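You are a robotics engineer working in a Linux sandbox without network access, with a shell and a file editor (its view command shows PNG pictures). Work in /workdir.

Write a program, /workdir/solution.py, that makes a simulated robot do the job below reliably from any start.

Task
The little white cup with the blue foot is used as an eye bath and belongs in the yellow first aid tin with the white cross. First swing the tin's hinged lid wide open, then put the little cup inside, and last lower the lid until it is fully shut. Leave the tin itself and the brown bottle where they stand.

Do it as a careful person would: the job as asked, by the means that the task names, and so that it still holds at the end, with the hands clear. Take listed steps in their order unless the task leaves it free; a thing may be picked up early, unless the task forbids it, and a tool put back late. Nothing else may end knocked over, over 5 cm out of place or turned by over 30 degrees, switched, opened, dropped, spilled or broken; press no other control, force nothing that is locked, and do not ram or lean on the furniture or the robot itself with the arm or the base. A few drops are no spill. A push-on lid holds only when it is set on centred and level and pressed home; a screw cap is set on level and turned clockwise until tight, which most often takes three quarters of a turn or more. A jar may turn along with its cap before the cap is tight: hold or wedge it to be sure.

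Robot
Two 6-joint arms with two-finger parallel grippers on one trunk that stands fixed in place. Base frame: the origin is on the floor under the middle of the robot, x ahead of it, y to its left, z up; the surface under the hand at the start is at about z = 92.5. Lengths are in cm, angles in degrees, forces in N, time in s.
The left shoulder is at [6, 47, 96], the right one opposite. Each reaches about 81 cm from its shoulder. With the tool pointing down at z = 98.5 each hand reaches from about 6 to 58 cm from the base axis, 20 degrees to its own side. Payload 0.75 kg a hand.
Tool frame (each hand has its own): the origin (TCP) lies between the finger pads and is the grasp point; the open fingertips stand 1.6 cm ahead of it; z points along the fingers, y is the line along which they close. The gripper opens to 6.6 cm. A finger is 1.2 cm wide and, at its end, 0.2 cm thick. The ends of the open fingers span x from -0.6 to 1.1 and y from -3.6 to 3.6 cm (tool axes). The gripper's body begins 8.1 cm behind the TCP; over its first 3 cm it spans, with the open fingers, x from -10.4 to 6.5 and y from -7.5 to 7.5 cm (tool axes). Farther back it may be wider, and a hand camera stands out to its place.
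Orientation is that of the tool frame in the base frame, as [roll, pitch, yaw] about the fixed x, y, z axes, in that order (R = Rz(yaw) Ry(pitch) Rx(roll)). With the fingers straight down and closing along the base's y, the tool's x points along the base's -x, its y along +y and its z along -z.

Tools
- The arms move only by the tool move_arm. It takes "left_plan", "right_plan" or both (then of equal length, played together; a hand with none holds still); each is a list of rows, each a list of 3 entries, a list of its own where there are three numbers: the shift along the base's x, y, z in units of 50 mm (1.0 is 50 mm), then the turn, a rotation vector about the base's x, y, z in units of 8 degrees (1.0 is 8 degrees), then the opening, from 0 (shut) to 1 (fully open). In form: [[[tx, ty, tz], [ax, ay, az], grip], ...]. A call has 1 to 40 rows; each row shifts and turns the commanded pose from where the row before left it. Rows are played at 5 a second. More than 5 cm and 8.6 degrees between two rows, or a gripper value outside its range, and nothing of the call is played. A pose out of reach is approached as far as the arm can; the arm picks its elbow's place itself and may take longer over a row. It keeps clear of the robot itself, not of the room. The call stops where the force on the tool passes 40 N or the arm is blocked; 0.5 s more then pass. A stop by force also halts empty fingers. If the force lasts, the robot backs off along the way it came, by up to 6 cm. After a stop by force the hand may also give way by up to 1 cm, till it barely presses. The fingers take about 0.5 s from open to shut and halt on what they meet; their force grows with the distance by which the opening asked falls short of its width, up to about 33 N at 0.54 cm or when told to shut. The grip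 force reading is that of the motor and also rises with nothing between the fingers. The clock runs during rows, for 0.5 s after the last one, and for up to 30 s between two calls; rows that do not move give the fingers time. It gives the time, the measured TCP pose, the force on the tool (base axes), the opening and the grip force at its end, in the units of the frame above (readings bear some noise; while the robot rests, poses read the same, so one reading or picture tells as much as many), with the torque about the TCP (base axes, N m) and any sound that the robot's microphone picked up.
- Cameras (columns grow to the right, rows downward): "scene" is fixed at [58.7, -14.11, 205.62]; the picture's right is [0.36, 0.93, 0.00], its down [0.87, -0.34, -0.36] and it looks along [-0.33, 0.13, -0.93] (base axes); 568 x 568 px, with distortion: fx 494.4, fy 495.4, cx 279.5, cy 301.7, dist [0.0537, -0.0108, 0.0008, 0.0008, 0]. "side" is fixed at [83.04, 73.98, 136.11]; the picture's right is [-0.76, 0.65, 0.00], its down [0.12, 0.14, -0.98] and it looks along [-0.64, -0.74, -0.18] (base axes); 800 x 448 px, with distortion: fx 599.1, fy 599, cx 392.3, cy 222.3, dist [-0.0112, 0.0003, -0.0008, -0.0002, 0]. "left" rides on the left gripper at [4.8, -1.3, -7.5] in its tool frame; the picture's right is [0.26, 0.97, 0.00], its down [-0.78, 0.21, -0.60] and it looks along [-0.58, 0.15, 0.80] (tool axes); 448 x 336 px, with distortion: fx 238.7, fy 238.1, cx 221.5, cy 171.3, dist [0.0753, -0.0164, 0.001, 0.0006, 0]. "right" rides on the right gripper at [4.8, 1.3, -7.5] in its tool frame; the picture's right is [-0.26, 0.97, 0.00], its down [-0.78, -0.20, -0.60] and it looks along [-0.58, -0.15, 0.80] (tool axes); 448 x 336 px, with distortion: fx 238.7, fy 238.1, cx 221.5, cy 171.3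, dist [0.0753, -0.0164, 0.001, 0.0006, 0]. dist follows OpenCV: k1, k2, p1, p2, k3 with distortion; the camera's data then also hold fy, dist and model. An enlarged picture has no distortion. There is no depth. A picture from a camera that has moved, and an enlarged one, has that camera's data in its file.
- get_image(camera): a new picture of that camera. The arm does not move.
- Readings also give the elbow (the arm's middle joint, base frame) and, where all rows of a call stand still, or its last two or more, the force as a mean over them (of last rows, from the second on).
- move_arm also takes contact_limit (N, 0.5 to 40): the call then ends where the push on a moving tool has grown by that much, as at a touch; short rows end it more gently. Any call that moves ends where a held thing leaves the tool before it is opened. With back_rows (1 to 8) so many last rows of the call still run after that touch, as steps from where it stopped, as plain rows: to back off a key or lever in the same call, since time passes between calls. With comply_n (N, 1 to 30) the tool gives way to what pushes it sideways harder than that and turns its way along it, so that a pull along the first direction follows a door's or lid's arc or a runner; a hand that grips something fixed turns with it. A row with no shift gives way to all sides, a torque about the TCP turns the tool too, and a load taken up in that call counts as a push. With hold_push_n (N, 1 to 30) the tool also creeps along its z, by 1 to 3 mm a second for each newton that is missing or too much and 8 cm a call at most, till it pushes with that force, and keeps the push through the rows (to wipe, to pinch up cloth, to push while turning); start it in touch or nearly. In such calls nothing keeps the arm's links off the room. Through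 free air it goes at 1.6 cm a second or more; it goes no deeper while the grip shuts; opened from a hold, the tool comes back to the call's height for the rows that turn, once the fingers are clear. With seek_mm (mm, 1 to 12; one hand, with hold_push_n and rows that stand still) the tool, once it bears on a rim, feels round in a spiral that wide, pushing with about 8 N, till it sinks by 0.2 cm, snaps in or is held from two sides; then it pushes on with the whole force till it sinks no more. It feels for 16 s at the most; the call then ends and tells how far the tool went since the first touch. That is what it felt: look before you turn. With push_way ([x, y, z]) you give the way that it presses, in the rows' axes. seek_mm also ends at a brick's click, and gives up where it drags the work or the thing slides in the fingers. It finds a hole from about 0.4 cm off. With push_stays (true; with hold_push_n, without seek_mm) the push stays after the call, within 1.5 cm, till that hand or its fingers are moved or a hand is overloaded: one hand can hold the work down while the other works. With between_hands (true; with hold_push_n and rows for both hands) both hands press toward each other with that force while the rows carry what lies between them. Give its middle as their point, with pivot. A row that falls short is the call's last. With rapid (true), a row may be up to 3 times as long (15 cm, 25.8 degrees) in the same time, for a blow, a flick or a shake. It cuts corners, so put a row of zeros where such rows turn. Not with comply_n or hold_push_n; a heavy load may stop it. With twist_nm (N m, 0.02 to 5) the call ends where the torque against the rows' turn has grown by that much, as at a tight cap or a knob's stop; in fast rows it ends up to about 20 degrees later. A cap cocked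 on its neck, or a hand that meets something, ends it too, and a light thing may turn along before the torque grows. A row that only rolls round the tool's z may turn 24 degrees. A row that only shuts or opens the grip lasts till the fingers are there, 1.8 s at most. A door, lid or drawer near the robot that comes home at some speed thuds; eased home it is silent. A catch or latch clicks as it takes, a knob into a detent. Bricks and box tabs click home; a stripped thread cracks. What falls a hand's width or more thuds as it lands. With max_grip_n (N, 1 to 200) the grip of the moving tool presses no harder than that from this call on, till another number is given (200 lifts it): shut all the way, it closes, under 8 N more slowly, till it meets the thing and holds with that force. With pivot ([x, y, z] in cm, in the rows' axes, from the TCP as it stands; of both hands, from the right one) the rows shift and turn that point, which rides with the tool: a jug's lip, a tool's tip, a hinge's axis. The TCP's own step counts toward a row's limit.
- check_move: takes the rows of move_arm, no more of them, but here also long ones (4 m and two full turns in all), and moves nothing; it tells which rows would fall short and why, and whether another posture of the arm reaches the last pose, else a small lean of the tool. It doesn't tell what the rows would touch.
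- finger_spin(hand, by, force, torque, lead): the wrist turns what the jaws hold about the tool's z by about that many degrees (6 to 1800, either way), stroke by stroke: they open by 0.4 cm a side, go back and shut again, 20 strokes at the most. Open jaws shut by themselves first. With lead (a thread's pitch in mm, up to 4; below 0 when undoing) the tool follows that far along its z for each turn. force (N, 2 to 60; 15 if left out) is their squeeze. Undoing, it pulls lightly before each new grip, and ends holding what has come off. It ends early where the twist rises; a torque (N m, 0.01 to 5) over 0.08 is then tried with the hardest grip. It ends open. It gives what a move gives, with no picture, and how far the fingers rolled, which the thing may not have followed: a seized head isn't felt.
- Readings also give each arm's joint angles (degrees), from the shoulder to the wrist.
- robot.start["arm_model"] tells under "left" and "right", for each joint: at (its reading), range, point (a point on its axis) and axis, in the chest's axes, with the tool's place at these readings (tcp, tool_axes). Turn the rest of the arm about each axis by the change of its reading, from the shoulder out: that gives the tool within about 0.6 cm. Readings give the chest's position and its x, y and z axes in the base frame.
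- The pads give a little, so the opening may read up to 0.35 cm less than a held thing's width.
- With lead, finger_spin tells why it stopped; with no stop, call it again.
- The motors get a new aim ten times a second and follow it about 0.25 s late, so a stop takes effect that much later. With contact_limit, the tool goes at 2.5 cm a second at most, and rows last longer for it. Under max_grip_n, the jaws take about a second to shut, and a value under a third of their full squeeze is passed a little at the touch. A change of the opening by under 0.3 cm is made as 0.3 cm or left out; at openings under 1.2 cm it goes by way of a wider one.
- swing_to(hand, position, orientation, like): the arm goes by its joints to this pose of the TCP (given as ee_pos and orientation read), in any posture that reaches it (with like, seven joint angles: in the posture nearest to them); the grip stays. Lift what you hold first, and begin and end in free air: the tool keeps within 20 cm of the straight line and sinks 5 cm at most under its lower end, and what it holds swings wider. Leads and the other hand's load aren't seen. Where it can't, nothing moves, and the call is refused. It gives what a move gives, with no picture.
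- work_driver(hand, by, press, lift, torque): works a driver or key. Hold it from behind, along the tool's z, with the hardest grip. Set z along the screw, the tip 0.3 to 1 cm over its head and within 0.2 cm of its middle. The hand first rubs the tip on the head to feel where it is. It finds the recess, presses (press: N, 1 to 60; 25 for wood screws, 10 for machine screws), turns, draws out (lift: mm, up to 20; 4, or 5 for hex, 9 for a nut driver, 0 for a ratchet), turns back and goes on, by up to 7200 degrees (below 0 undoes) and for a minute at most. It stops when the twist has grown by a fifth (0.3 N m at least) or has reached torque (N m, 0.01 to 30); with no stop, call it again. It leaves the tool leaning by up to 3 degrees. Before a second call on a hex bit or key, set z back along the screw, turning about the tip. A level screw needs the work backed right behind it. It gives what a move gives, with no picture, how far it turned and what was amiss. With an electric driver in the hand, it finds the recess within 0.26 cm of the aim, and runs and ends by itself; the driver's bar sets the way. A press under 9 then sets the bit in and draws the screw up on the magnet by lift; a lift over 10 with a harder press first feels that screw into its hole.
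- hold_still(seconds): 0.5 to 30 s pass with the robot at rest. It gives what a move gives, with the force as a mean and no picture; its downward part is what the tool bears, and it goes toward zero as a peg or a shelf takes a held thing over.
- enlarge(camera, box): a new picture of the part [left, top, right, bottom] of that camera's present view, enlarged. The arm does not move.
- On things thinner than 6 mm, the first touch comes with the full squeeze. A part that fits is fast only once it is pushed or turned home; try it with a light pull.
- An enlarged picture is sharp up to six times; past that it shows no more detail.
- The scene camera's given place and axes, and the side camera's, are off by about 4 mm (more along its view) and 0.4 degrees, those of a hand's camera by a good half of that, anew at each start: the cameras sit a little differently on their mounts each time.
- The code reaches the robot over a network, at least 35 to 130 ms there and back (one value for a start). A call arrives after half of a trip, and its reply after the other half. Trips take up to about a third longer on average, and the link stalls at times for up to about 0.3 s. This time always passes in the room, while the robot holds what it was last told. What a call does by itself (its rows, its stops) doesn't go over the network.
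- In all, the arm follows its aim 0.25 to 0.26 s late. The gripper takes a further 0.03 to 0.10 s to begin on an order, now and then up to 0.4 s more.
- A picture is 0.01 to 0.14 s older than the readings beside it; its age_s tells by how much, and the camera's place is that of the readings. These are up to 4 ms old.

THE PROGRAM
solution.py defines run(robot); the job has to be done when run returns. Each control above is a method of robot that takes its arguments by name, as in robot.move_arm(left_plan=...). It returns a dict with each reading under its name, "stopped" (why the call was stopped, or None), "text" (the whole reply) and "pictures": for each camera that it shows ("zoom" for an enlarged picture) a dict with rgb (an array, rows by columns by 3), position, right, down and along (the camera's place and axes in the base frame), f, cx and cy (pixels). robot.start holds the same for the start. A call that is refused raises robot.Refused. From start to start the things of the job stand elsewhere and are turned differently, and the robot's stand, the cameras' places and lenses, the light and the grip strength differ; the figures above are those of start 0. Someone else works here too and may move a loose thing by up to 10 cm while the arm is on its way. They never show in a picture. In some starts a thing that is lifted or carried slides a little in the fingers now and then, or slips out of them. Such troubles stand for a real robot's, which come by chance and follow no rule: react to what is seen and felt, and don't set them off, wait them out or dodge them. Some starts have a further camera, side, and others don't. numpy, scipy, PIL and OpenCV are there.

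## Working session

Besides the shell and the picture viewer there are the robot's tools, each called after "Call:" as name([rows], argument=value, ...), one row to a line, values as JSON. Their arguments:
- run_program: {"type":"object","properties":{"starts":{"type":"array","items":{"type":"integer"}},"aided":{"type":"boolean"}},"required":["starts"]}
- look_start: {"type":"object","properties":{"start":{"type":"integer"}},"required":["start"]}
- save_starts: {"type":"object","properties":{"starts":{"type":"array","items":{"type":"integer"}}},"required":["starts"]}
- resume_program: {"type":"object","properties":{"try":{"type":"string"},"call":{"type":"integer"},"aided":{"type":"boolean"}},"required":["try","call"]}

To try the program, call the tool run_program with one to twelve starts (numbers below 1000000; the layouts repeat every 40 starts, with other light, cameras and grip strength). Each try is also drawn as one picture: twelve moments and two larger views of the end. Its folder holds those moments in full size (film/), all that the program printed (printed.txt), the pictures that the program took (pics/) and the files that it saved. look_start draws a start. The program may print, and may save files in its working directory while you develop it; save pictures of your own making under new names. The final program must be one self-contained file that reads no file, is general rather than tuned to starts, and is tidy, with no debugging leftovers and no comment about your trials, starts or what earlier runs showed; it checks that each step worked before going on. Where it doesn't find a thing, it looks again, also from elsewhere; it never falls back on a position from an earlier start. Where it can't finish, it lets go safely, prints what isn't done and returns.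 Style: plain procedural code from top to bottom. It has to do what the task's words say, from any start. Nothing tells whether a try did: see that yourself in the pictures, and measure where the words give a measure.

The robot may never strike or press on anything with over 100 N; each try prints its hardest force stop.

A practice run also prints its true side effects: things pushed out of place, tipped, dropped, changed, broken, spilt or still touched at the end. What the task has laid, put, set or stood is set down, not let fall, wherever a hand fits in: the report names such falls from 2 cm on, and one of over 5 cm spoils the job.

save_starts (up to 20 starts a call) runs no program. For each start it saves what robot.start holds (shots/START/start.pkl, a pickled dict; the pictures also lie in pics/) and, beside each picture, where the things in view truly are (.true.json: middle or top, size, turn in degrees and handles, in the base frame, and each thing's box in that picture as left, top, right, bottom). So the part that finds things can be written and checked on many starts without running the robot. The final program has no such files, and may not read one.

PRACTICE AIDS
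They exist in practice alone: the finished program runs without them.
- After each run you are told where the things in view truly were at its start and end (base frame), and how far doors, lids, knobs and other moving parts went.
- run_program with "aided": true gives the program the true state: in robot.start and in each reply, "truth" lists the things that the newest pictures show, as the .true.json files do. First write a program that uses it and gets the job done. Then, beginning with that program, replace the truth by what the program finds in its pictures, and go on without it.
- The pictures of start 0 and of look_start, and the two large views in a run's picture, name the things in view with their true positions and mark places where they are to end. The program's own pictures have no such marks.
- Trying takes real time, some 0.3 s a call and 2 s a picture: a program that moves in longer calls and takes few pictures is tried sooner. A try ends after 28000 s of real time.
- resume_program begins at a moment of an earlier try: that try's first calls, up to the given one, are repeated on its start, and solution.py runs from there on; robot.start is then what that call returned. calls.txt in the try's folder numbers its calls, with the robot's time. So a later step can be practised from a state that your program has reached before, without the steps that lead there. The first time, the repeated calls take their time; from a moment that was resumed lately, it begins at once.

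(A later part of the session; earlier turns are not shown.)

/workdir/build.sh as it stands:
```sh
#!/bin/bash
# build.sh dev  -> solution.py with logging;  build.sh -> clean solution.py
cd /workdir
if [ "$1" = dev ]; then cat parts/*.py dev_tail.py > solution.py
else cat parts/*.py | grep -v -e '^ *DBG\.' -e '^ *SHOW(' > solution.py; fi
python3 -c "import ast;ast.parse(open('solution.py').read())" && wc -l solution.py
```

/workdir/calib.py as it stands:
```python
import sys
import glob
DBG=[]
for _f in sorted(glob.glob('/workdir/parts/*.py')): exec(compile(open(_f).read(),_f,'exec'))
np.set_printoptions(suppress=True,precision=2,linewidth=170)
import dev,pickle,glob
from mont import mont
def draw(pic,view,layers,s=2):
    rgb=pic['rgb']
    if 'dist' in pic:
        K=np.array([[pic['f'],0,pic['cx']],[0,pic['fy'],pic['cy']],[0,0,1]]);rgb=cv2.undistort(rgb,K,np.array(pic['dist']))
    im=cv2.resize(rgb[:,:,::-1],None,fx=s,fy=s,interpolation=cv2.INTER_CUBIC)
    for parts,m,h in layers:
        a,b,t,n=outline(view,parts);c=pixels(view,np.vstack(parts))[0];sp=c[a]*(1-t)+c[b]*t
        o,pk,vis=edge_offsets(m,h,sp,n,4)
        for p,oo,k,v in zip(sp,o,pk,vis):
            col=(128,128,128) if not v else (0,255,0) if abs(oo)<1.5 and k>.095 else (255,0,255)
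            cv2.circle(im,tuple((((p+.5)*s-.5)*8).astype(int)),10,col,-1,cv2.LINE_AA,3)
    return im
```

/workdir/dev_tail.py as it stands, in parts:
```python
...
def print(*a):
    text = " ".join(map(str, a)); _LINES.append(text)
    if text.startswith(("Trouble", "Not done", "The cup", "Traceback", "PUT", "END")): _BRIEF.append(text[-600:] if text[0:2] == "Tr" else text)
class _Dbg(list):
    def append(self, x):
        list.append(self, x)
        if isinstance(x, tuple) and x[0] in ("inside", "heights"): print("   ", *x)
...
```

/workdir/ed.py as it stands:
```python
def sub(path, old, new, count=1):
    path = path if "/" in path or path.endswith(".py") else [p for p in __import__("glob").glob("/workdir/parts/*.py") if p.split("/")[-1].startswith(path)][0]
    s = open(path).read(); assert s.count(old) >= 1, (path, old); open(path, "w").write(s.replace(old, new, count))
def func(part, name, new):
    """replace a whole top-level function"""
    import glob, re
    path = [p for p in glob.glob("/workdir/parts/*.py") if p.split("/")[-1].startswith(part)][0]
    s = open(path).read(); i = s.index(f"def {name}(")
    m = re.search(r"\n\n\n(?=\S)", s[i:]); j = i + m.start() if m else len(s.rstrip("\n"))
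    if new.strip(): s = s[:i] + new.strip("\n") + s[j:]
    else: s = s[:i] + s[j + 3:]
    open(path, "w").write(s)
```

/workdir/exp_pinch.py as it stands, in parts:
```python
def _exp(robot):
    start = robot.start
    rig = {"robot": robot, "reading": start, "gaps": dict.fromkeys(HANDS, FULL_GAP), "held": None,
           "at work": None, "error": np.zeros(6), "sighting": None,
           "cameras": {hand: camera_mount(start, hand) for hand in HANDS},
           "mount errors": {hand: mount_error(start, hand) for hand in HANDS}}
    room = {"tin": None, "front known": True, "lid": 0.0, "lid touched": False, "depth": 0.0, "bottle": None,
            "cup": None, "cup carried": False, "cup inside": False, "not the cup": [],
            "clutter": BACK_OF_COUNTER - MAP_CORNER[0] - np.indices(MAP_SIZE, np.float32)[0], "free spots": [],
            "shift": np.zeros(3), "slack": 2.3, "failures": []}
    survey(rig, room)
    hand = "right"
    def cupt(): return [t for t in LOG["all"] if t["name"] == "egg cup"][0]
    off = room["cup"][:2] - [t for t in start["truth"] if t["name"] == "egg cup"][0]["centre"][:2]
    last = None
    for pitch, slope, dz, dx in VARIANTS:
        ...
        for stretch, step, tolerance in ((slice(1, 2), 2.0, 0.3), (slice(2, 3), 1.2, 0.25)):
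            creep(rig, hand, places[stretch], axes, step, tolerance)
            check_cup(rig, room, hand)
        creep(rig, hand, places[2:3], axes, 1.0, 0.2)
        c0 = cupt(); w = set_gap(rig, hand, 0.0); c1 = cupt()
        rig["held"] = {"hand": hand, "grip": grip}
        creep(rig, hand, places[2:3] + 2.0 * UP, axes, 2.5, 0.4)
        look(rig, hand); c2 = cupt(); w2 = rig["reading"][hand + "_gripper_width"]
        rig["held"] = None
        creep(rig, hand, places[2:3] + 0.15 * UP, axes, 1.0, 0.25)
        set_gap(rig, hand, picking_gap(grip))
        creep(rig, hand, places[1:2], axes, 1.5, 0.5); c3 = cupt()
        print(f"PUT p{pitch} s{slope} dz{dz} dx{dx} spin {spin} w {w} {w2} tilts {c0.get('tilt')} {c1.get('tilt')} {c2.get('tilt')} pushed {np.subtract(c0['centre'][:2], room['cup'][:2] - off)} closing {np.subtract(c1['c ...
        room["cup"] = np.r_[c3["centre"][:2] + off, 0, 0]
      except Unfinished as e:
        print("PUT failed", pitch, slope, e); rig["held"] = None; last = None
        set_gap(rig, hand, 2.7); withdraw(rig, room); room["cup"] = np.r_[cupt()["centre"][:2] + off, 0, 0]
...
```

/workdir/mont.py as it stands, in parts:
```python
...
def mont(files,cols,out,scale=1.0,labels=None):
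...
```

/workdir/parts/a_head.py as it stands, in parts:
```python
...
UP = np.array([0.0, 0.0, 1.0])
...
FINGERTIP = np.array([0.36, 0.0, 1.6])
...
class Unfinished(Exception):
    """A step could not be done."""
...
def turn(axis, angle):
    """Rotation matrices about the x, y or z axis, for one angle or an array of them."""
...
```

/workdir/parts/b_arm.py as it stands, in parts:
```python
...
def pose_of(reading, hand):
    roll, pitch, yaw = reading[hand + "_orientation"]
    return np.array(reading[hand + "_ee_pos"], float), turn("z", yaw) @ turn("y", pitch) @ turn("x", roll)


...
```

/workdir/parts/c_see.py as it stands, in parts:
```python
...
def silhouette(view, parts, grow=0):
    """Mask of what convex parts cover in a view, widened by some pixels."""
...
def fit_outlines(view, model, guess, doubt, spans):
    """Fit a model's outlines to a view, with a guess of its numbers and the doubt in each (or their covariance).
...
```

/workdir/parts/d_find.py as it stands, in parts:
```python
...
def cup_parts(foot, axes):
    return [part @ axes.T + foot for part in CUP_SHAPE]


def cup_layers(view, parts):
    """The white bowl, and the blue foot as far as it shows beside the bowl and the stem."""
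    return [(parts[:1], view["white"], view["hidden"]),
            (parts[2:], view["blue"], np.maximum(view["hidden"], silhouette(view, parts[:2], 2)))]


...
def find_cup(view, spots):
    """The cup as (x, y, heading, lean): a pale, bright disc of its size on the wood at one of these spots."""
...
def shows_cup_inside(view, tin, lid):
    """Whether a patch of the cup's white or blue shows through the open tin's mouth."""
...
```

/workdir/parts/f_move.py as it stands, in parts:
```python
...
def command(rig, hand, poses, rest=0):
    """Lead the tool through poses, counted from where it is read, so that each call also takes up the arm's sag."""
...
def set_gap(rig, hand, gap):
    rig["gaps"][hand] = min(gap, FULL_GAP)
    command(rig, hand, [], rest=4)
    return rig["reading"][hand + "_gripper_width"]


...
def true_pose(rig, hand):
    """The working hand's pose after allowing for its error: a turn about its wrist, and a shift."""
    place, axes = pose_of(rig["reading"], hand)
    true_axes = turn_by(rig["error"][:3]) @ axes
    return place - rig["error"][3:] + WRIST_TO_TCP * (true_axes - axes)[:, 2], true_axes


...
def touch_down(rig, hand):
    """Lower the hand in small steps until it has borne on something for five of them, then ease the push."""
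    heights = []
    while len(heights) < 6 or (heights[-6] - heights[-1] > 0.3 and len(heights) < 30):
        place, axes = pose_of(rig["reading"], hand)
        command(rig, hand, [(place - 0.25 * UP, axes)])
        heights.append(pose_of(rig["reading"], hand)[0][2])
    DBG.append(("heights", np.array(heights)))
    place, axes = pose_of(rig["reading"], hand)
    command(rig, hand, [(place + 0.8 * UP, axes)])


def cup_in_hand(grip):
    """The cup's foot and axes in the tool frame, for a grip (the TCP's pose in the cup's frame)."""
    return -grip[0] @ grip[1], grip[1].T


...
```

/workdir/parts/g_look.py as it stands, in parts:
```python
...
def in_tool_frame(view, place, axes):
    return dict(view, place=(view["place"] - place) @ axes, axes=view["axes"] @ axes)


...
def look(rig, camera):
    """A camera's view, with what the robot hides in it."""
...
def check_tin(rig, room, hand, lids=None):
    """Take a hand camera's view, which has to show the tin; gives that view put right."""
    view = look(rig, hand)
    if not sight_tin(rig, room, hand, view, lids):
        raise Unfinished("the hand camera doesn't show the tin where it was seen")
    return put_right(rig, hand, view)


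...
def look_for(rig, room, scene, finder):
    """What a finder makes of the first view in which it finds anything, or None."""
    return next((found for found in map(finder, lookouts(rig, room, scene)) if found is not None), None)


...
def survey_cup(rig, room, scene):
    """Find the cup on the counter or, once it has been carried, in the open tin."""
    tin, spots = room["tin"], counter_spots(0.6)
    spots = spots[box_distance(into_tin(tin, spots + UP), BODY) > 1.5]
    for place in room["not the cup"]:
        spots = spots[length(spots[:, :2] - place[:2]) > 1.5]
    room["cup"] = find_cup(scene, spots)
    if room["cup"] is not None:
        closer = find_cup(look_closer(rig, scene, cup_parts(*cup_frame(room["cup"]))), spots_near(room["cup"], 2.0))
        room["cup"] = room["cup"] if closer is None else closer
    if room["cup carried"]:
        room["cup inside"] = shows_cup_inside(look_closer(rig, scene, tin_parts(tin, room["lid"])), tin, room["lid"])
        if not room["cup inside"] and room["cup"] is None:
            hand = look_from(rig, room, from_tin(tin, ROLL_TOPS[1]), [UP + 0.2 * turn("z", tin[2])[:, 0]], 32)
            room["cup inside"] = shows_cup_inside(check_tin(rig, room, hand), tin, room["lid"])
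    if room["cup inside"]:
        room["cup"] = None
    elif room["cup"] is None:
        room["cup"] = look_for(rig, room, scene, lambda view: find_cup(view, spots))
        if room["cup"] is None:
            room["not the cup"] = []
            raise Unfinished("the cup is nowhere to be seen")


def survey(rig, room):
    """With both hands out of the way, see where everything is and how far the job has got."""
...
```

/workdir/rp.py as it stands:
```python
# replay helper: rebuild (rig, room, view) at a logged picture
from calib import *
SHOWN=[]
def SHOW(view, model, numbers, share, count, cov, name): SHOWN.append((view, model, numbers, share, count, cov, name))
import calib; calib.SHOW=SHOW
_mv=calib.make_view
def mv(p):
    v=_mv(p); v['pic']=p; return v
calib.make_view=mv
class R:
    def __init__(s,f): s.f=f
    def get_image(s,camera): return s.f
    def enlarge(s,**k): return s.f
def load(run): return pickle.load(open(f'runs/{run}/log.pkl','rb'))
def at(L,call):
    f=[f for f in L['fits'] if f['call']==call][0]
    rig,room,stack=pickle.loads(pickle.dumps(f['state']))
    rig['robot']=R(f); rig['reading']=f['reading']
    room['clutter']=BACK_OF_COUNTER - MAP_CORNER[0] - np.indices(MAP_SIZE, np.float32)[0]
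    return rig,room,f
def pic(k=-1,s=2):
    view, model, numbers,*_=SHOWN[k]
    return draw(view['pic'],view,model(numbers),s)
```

```bash
cd /workdir; grep -e PUT -e FIT -e NOTE -e RAISED runs/018_start8/log.txt | cut -c1-175; ls runs/018_start8/*grip*
```

```text
  FIT 1 find [52.31  3.79 -4.61 -0.    0.01  0.03 -0.  ] share 0.97 206/213 sd [0.2 0.2 0.2 0.  0.1 0.1 0.1] #1
  FIT 2 cup [ 1.09 -0.54 -0.7   0.43 -1.26  0.24] share 0.96 50/54 21/21 sd [0.6 1.  2.2 0.4 0.9 0.4] #6
  FIT 3 cup [ 1.15 -0.57  0.07  0.53 -0.86  0.2 ] share 0.91 58/66 20/20 sd [0.4 0.7 2.2 0.2 0.7 0.3] #12
  FIT 4 cup [ 1.21 -0.67  0.11  0.61 -0.77  0.18] share 0.81 56/74 25/26 sd [0.3 0.5 2.2 0.2 0.6 0.2] #17
  FIT 5 grip [-0.14  0.4  -0.   -0.01  0.01] share 0.81 50/62 24/27 sd [0.4 0.3 0.  0.  0. ] #22
PUT p40 s3 dz0 dx0 spin 0 w 0.35 0.33 tilts 0 1 1 pushed [0. 0.] closing [0.2 0.2 0.1] lift [-0.2 -0.2  2. ] after [-0.1  0.2  0. ]
  FIT 6 cup [ 1.28 -0.64  0.83  0.62 -0.6   0.2 ] share 0.91 62/70 18/18 sd [0.3 0.5 1.9 0.2 0.6 0.2] #39
  FIT 7 cup [ 1.33 -0.73  0.72  0.63 -0.6   0.17] share 0.80 57/78 25/25 sd [0.3 0.5 2.  0.2 0.6 0.2] #43
  FIT 8 grip [ 1.36  1.75  0.01 -0.14 -0.19] share 0.84 47/61 26/26 sd [0.6 0.4 0.1 0.  0.1] #51
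PUT p40 s9 dz0 dx0 spin 0 w 0.53 0.53 tilts 0 2 3 pushed [0. 0.] closing [0.  0.1 0.1] lift [-0.1  0.   2.4] after [0. 0. 0.]
  FIT 9 cup [ 1.29 -0.7   0.6   0.61 -0.63  0.2 ] share 0.91 65/73 15/15 sd [0.3 0.5 1.9 0.2 0.6 0.2] #66
  FIT 10 cup [ 1.32 -0.77  0.9   0.62 -0.5   0.19] share 0.77 58/82 21/21 sd [0.3 0.5 1.9 0.2 0.5 0.2] #71
  FIT 11 grip [ 0.3   1.06 -0.15 -0.08 -0.15] share 0.52 46/64 0/24 sd [2.  1.4 0.1 0.  0.1] #76
PUT p40 s13 dz0 dx0 spin 0 w 0.47 0.42 tilts 0 4 6 pushed [0. 0.] closing [0.1 0.  0.2] lift [0.1 0.2 1.8] after [ 0.5 -0.2  0. ]
  FIT 12 cup [ 1.4  -0.73  1.09  0.6  -0.5   0.18] share 0.93 64/71 18/18 sd [0.3 0.5 1.8 0.2 0.6 0.2] #90
  FIT 13 cup [ 1.31 -0.7   1.27  0.62 -0.45  0.17] share 0.83 58/75 26/26 sd [0.3 0.5 2.  0.2 0.6 0.1] #97
  FIT 14 grip [-0.45 -1.56  0.01 -0.    0.03] share 0.92 59/66 25/25 sd [0.6 0.4 0.1 0.  0. ] #105
PUT p40 s3 dz-0.2 dx0 spin 0 w 0.3 0.3 tilts 0 0 2 pushed [0. 0.] closing [-0.1  0.   0. ] lift [0.  0.2 2.1] after [0.1 0.2 0. ]
  FIT 15 cup [ 1.31 -0.61  1.04  0.62 -0.52  0.17] share 0.92 64/71 18/18 sd [0.3 0.5 2.  0.2 0.6 0.2] #122
  FIT 16 cup [ 1.28 -0.67  0.8   0.65 -0.59  0.18] share 0.78 57/77 26/26 sd [0.3 0.4 2.1 0.2 0.6 0.1] #128
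  FIT 17 grip [ 3.16 -2.53 -0.46 -0.05  0.11] share 0.93 55/61 28/28 sd [0.7 0.4 0.1 0.  0. ] #136
PUT p40 s3 dz0 dx0.35 spin 0 w 0.5 0.45 tilts 0 1 5 pushed [0. 0.] closing [0.3 0.2 0.1] lift [0.4 0.  1.8] after [0.8 0.5 0. ]
  FIT 18 cup [ 1.29 -0.83  0.9   0.62 -0.57  0.17] share 0.93 62/67 22/22 sd [0.3 0.4 2.2 0.2 0.7 0.2] #150
  FIT 19 cup [ 1.22 -0.84  0.35  0.6  -0.76  0.19] share 0.88 59/72 32/32 sd [0.3 0.4 2.2 0.2 0.6 0.1] #158
  FIT 20 grip [ 1.23 -2.78 -0.17 -0.02  0.13] share 0.95 54/59 33/33 sd [0.5 0.4 0.  0.  0. ] #165
PUT p45 s3 dz0 dx0 spin 0 w 0.55 0.53 tilts 0 0 4 pushed [0. 0.] closing [ 0.3 -0.1  0. ] lift [0.  0.2 2.4] after [0.1 0.1 0. ]
  FIT 21 cup [ 1.22 -1.01 -0.04  0.61 -0.77  0.19] share 0.92 57/65 25/25 sd [0.3 0.4 1.9 0.2 0.5 0.1] #183
  FIT 22 cup [ 1.33 -1.02  0.04  0.65 -0.7   0.14] share 0.79 55/77 31/32 sd [0.3 0.4 1.9 0.2 0.5 0.1] #189
  FIT 23 grip [-1.84  1.1  -0.18 -0.03 -0.22] share 0.50 44/57 3/35 sd [1.  1.4 0.1 0.1 0.1] #195
PUT p50 s13 dz0 dx0 spin 0 w 0.57 0.55 tilts 0 6 6 pushed [0. 0.] closing [ 0.2 -0.1  0.2] lift [0.  0.  2.1] after [ 0.2 -0.4  0. ]
  FIT 24 cup [ 1.5  -1.04 -0.12  0.63 -0.68  0.14] share 0.95 67/71 10/10 sd [0.4 0.5 1.3 0.2 0.3 0.2] #213
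  FIT 25 cup [ 1.6  -1.04  0.02  0.67 -0.6   0.11] share 0.99 83/85 20/20 sd [0.3 0.4 1.5 0.1 0.3 0.1] #223
  FIT 26 grip [-1.64 -0.79 -0.23  0.03 -0.17] share 0.92 57/63 25/25 sd [0.5 0.4 0.  0.  0. ] #231
PUT p50 s-3 dz0 dx0.3 spin 0 w 0.57 0.57 tilts 0 2 2 pushed [0. 0.] closing [0.3 0.1 0.1] lift [0.1 0.  2. ] after [0.  0.2 0. ]
  FIT 27 cup [ 0.1  -0.32 -0.17  0.33 -1.31  0.28] share 0.84 49/61 15/15 sd [1.  1.  2.3 0.8 0.6 0.4] #251
  FIT 28 cup [ 0.11 -0.32 -0.24  0.3  -1.32  0.28] share 0.00 0/57 0/10 sd [1.3 1.2 2.7 0.8 0.7 0.5] #256
PUT failed 130 -13 the cup isn't as it was seen
  FIT 29 cup [ 0.14  0.01  0.13  0.15 -1.23  0.17] share 0.85 49/60 11/11 sd [1.  1.1 2.3 0.8 0.5 0.3] #263
  FIT 30 cup [-0.03  0.02  0.36  0.27 -1.26  0.17] share 1.00 57/57 3/3 sd [1.  1.3 2.3 0.7 0.4 0.3] #271
  FIT 31 cup [-0.06  0.08  0.85  0.37 -1.14  0.11] share 0.82 56/68 0/0 sd [1.2 1.5 2.2 0.6 0.4 0.3] #281
  FIT 32 grip [ 0.24 -0.11  0.39  0.05 -0.42] share 1.00 50/50 0/0 sd [2.7 1.8 0.1 0.  0.1] #287
PUT p130 s-8 dz0 dx0.3 spin 130 w 0.55 0.55 tilts 0 3 3 pushed [0. 0.] closing [ 0.2 -0.4  0.1] lift [0.1 0.  2.6] after [ 0.1 -0.4  0. ]
  FIT 33 cup [-0.2  -0.17  0.9   0.47 -1.17  0.22] share 0.95 57/60 0/0 sd [1.2 1.2 2.1 0.6 0.4 0.3] #303
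  FIT 34 cup [-0.   -0.34  1.23  0.59 -1.04  0.16] share 0.90 63/71 0/0 sd [1.3 1.4 2.  0.5 0.4 0.3] #317
  FIT 35 grip [ 0.54 -0.42  0.09  0.12 -0.27] share 1.00 49/49 0/0 sd [3.1 1.8 0.  0.1 0.2] #327
PUT p120 s-13 dz0 dx0 spin 130 w 0.5 0.5 tilts 0 2 2 pushed [0. 0.] closing [0.  0.  0.1] lift [0.2 0.  1.9] after [ 0.  -0.1  0. ]
  FIT 36 cup [ 0.29 -0.27  1.75  0.69 -0.96  0.05] share 1.00 62/62 0/0 sd [1.3 1.2 1.8 0.6 0.5 0.3] #341
  FIT 37 cup [ 0.11 -0.17  1.85  0.65 -0.99  0.09] share 0.90 69/78 0/0 sd [1.5 1.4 1.8 0.5 0.5 0.3] #350
  FIT 38 grip [ 0.63 -0.05  0.05  0.04 -0.22] share 0.98 52/53 0/0 sd [3.6 2.  0.  0.  0.1] #360
PUT p120 s-3 dz0 dx0 spin 130 w 0.53 0.53 tilts 0 0 0 pushed [0. 0.] closing [0.2 0.  0.1] lift [-0.1  0.   2.3] after [ 0.1 -0.2  0. ]
runs/018_start8/fit05_grip.jpg
runs/018_start8/fit08_grip.jpg
runs/018_start8/fit11_grip.jpg
runs/018_start8/fit14_grip.jpg
runs/018_start8/fit17_grip.jpg
runs/018_start8/fit20_grip.jpg
runs/018_start8/fit23_grip.jpg
runs/018_start8/fit26_grip.jpg
runs/018_start8/fit32_grip.jpg
runs/018_start8/fit35_grip.jpg
runs/018_start8/fit38_grip.jpg
```

```bash
cd /workdir
cat > e1.py <<'EOF'
from ed import *
func("g", "sight_grip", '''
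def sight_grip(rig, hand, view):
    """Find how the cup sits in the fingers by now, and mark what it hides. It counts as shifted only on good grounds."""
    own = in_tool_frame(view, *pose_of(rig["reading"], hand))
    place, axes, width = rig["held"]["grip"]
    pads = place + axes @ FINGERTIP / 2

    def grip_of(numbers):
        spin = turn("y", numbers[0]) @ turn("x", numbers[1])
        return spin @ (place - pads) + pads + numbers[2:], spin @ axes, width

    def model(numbers):
        return cup_layers(own, cup_parts(*cup_in_hand(grip_of(numbers))))

    guesses = np.array([[0, 0], [12, 0], [-12, 0], [0, 7], [0, -7], [25, 0], [-25, 0]])
    fits = [fit_outlines(own, model, np.zeros(5), [0.5, 0.5, 0.03, 0.03, 0.03], (3,))]
    fits += [fit_outlines(own, model, np.r_[guess, 0, 0, 0], [5, 3, 0.6, 0.3, 0.6], (24, 16, 10, 6, 3, 3)) for guess in guesses]
    weights = np.r_[1.15, np.where(guesses.any(axis=1), 0.85, 1.0)]
    numbers, share, count, _ = fits[np.argmax(weights * [fit[1] * fit[2] ** 0.5 for fit in fits])]
    SHOW(own, model, numbers, share, count, _, "grip")
    if share > 0.6:
        rig["held"]["grip"] = grip_of(numbers)
    view["hidden"] = np.maximum(view["hidden"], silhouette(own, cup_parts(*cup_in_hand(rig["held"]["grip"])), 6))
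''')
EOF
python3 e1.py; cat > t4.py <<'EOF'
from rp import *
import os,re,time,sys
ims=[]
for run in sys.argv[1:]:
    L=load(run); txt=open(f'runs/{run}/log.txt').read(); grip=None
    V=iter([(40, 3, 0, 0), (40, 9, 0, 0), (40, 13, 0, 0), (40, 3, -0.2, 0), (40, 3, 0, 0.35), (45, 3, 0, 0), (50, 13, 0, 0), (50, -3, 0, 0.3), (130, -8, 0, 0.3), (120, -13, 0, 0), (120, -3, 0, 0)])
    for m in re.finditer(r'FIT \d+ grip \[(.*?)\].*#(\d+)',txt):
        call=int(m.group(2)); rig,room,f=at(L,call); hand=list(f['pictures'])[0]
        if 'pick_cup' in f['state'][2] or run.startswith('018'): grip=rig['held']['grip']
        rig['held']['grip']=grip
        view=calib.look(rig,hand); grip=rig['held']['grip']
        A=true_pose(rig,hand)[1]@grip[1].T
        t=[x for x in f['truth'] if x['name']=='egg cup']
        print(run,call,SHOWN[-1][2],np.round(SHOWN[-1][3:5],2),'tilt',round(np.degrees(np.arccos(A[2,2]))),'true',t[0].get('tilt') if t else None)
        ims.append(pic(-1,1))
mont(ims[:20],5,'v/m.png',0.62)
EOF
OMP_NUM_THREADS=1 python3 t4.py 017_start8 018_start8 017_start33 017_start19
```

```text
017_start8 121 [10.32 -5.69 -0.12  0.03  0.07] [ 0.86 80.  ] tilt 12 true 12
017_start8 125 [ 0.21  0.13  0.16 -0.01 -0.03] [ 0.71 67.  ] tilt 25 true 25
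017_start8 133 [-0.11  0.14 -0.   -0.   -0.01] [ 0.56 53.  ] tilt 25 true 25
017_start8 141 [-0.26  0.01  0.02  0.01  0.02] [ 0.79 76.  ] tilt 18 true 17
017_start8 149 [ 0.82  0.1  -0.16  0.05  0.01] [ 0.43 40.  ] tilt 16 true 16
018_start8 22 [-0.13  1.12  0.01 -0.06  0.07] [ 0.88 78.  ] tilt 1 true 1
018_start8 51 [ 1.39  1.81  0.04 -0.18 -0.13] [ 0.84 73.  ] tilt 2 true 3
018_start8 76 [ 4.21  4.19 -0.08 -0.15 -0.  ] [ 0.83 75.  ] tilt 6 true 6
018_start8 105 [-0.53 -1.65 -0.    0.03 -0.03] [ 0.92 84.  ] tilt 2 true 2
018_start8 136 [ 3.48 -2.69 -0.4  -0.01 -0.02] [ 0.92 82.  ] tilt 4 true 5
018_start8 165 [ 1.22 -2.92 -0.17  0.02  0.03] [ 0.96 88.  ] tilt 4 true 4
018_start8 195 [-0.38  5.29 -0.08 -0.13 -0.12] [ 0.95 87.  ] tilt 5 true 6
018_start8 231 [-1.63 -0.83 -0.25  0.05 -0.13] [ 0.92 81.  ] tilt 2 true 2
018_start8 287 [ 0.94 -0.42  0.42  0.03 -0.37] [ 1. 50.] tilt 1 true 3
018_start8 327 [ 0.61 -0.84  0.1   0.12 -0.22] [ 1. 49.] tilt 1 true 2
018_start8 360 [ 1.14 -0.18  0.06  0.03 -0.19] [ 0.98 53.  ] tilt 1 true 0
017_start33 164 [ 0.87  1.39  0.26 -0.02  0.01] [ 0.9 80. ] tilt 2 true 1
017_start33 169 [-0.74 -0.31 -0.14  0.    0.1 ] [ 0.64 58.  ] tilt 2 true 1
017_start33 177 [ 1.03  1.18  0.25 -0.18 -0.24] [ 0.88 77.  ] tilt 3 true 2
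017_start33 186 [-0.31 -0.12  0.04  0.03  0.18] [ 0.84 77.  ] tilt 3 true 3
017_start33 192 [ 0.16 -0.88 -0.08  0.08 -0.11] [ 0.53 48.  ] tilt 4 true 3
017_start19 138 [ 0.47 -0.16 -0.02 -0.13 -0.1 ] [ 0.99 67.  ] tilt 0 true 0
017_start19 152 [-0.42 -0.46 -0.13  0.03  0.16] [ 0.88 57.  ] tilt 1 true 1
017_start19 160 [-0.03 -0.03  0.    0.01  0.01] [ 0.75 49.  ] tilt 1 true 0
017_start19 229 [-2.15  0.56  0.13 -0.09 -0.33] [ 0.88 66.  ] tilt 2 true 0
017_start19 233 [ 2.09  0.44  0.04 -0.02  0.  ] [ 0.95 74.  ] tilt 6 true 4
017_start19 237 [-0.2  -0.1   0.04  0.05 -0.08] [ 0.99 77.  ] tilt 6 true 5
017_start19 246 [-0.03  0.04 -0.01 -0.01  0.  ] [ 1. 77.] tilt 1 true 2
017_start19 250 [-0.05 -0.09 -0.02  0.02 -0.  ] [ 1. 78.] tilt 1 true 3
```

View /workdir/v/m.png

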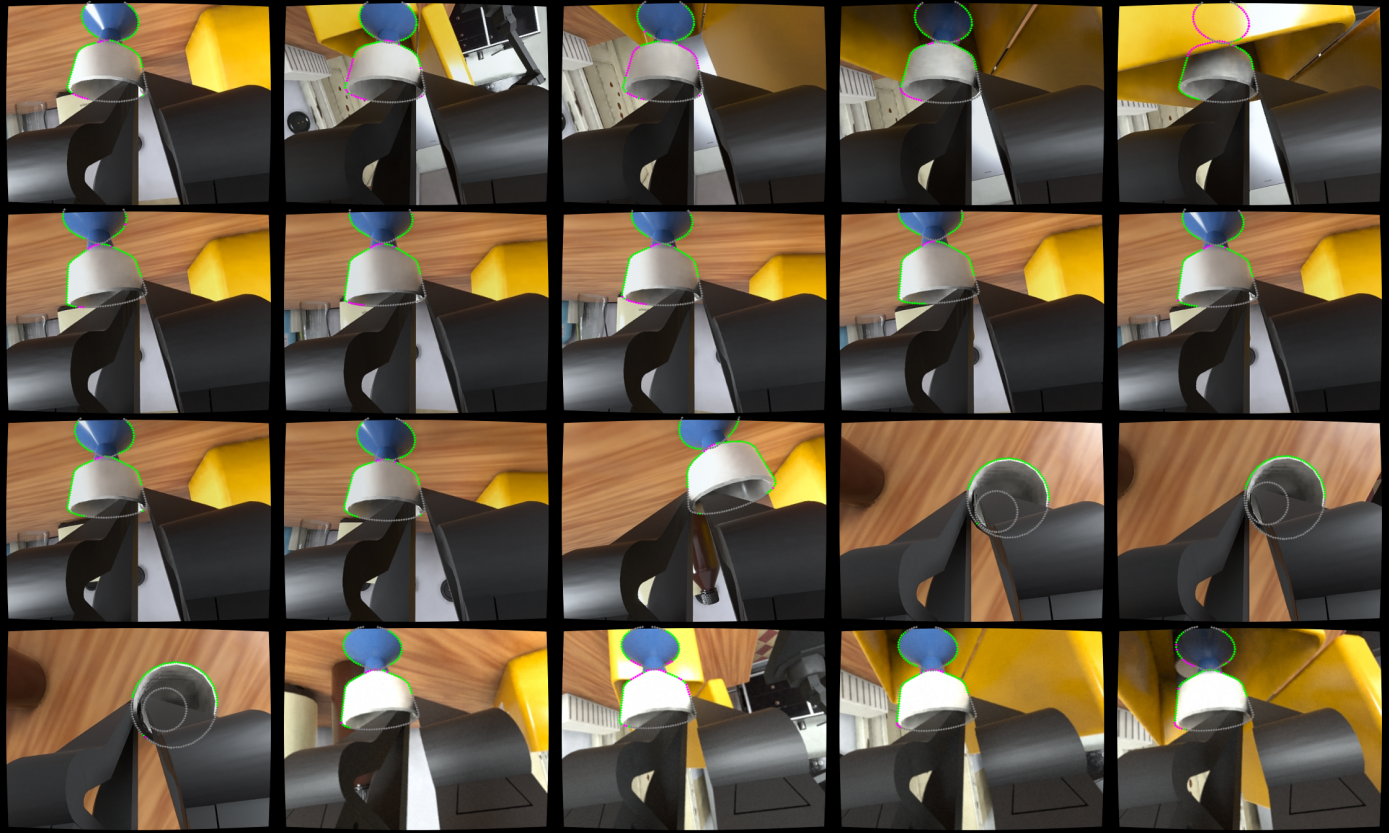

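```bash
cd /workdir && cat > e1.py <<'EOF'
from ed import *
sub("f", "command(rig, hand, [(place - 0.25 * UP, axes)])", "command(rig, hand, [(place - drop * UP, axes) for drop in (0.06, 0.12, 0.18, 0.24)])")
sub("g", '''            room["cup inside"] = shows_cup_inside(check_tin(rig, room, hand), tin, room["lid"])
    if room["cup inside"]:
        room["cup"] = None
    elif room["cup"] is None:
        room["cup"] = look_for(rig, room, scene, lambda view: find_cup(view, spots))
        if room["cup"] is None:
            room["not the cup"] = []
            raise Unfinished("the cup is nowhere to be seen")
''', '''            room["cup inside"] = shows_cup_inside(check_tin(rig, room, hand), tin, room["lid"])
    if room["cup inside"]:
        room["cup"] = None
    elif room["cup"] is None:
        room["cup"] = look_for(rig, room, scene, lambda view: find_cup(view, spots))
        # Let go in the tin and seen nowhere else, it can only lie in the shade beside the rolls.
        room["cup inside"] = room["cup"] is None and room["let go in tin"]
        if room["cup"] is None and not room["cup inside"]:
            room["not the cup"] = []
            raise Unfinished("the cup is nowhere to be seen")
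''')
sub("h", '''    rig["held"] = None
    set_gap(rig, hand, rig["reading"]''', '''    rig["held"], room["let go in tin"] = None, in_tin
    set_gap(rig, hand, rig["reading"]''')
sub("h", '''"cup": None, "cup carried": False, "cup inside": False,''', '''"cup": None, "cup carried": False, "let go in tin": False, "cup inside": False,''')
EOF
python3 e1.py; ./build.sh dev
```

```text
1675 solution.py
```

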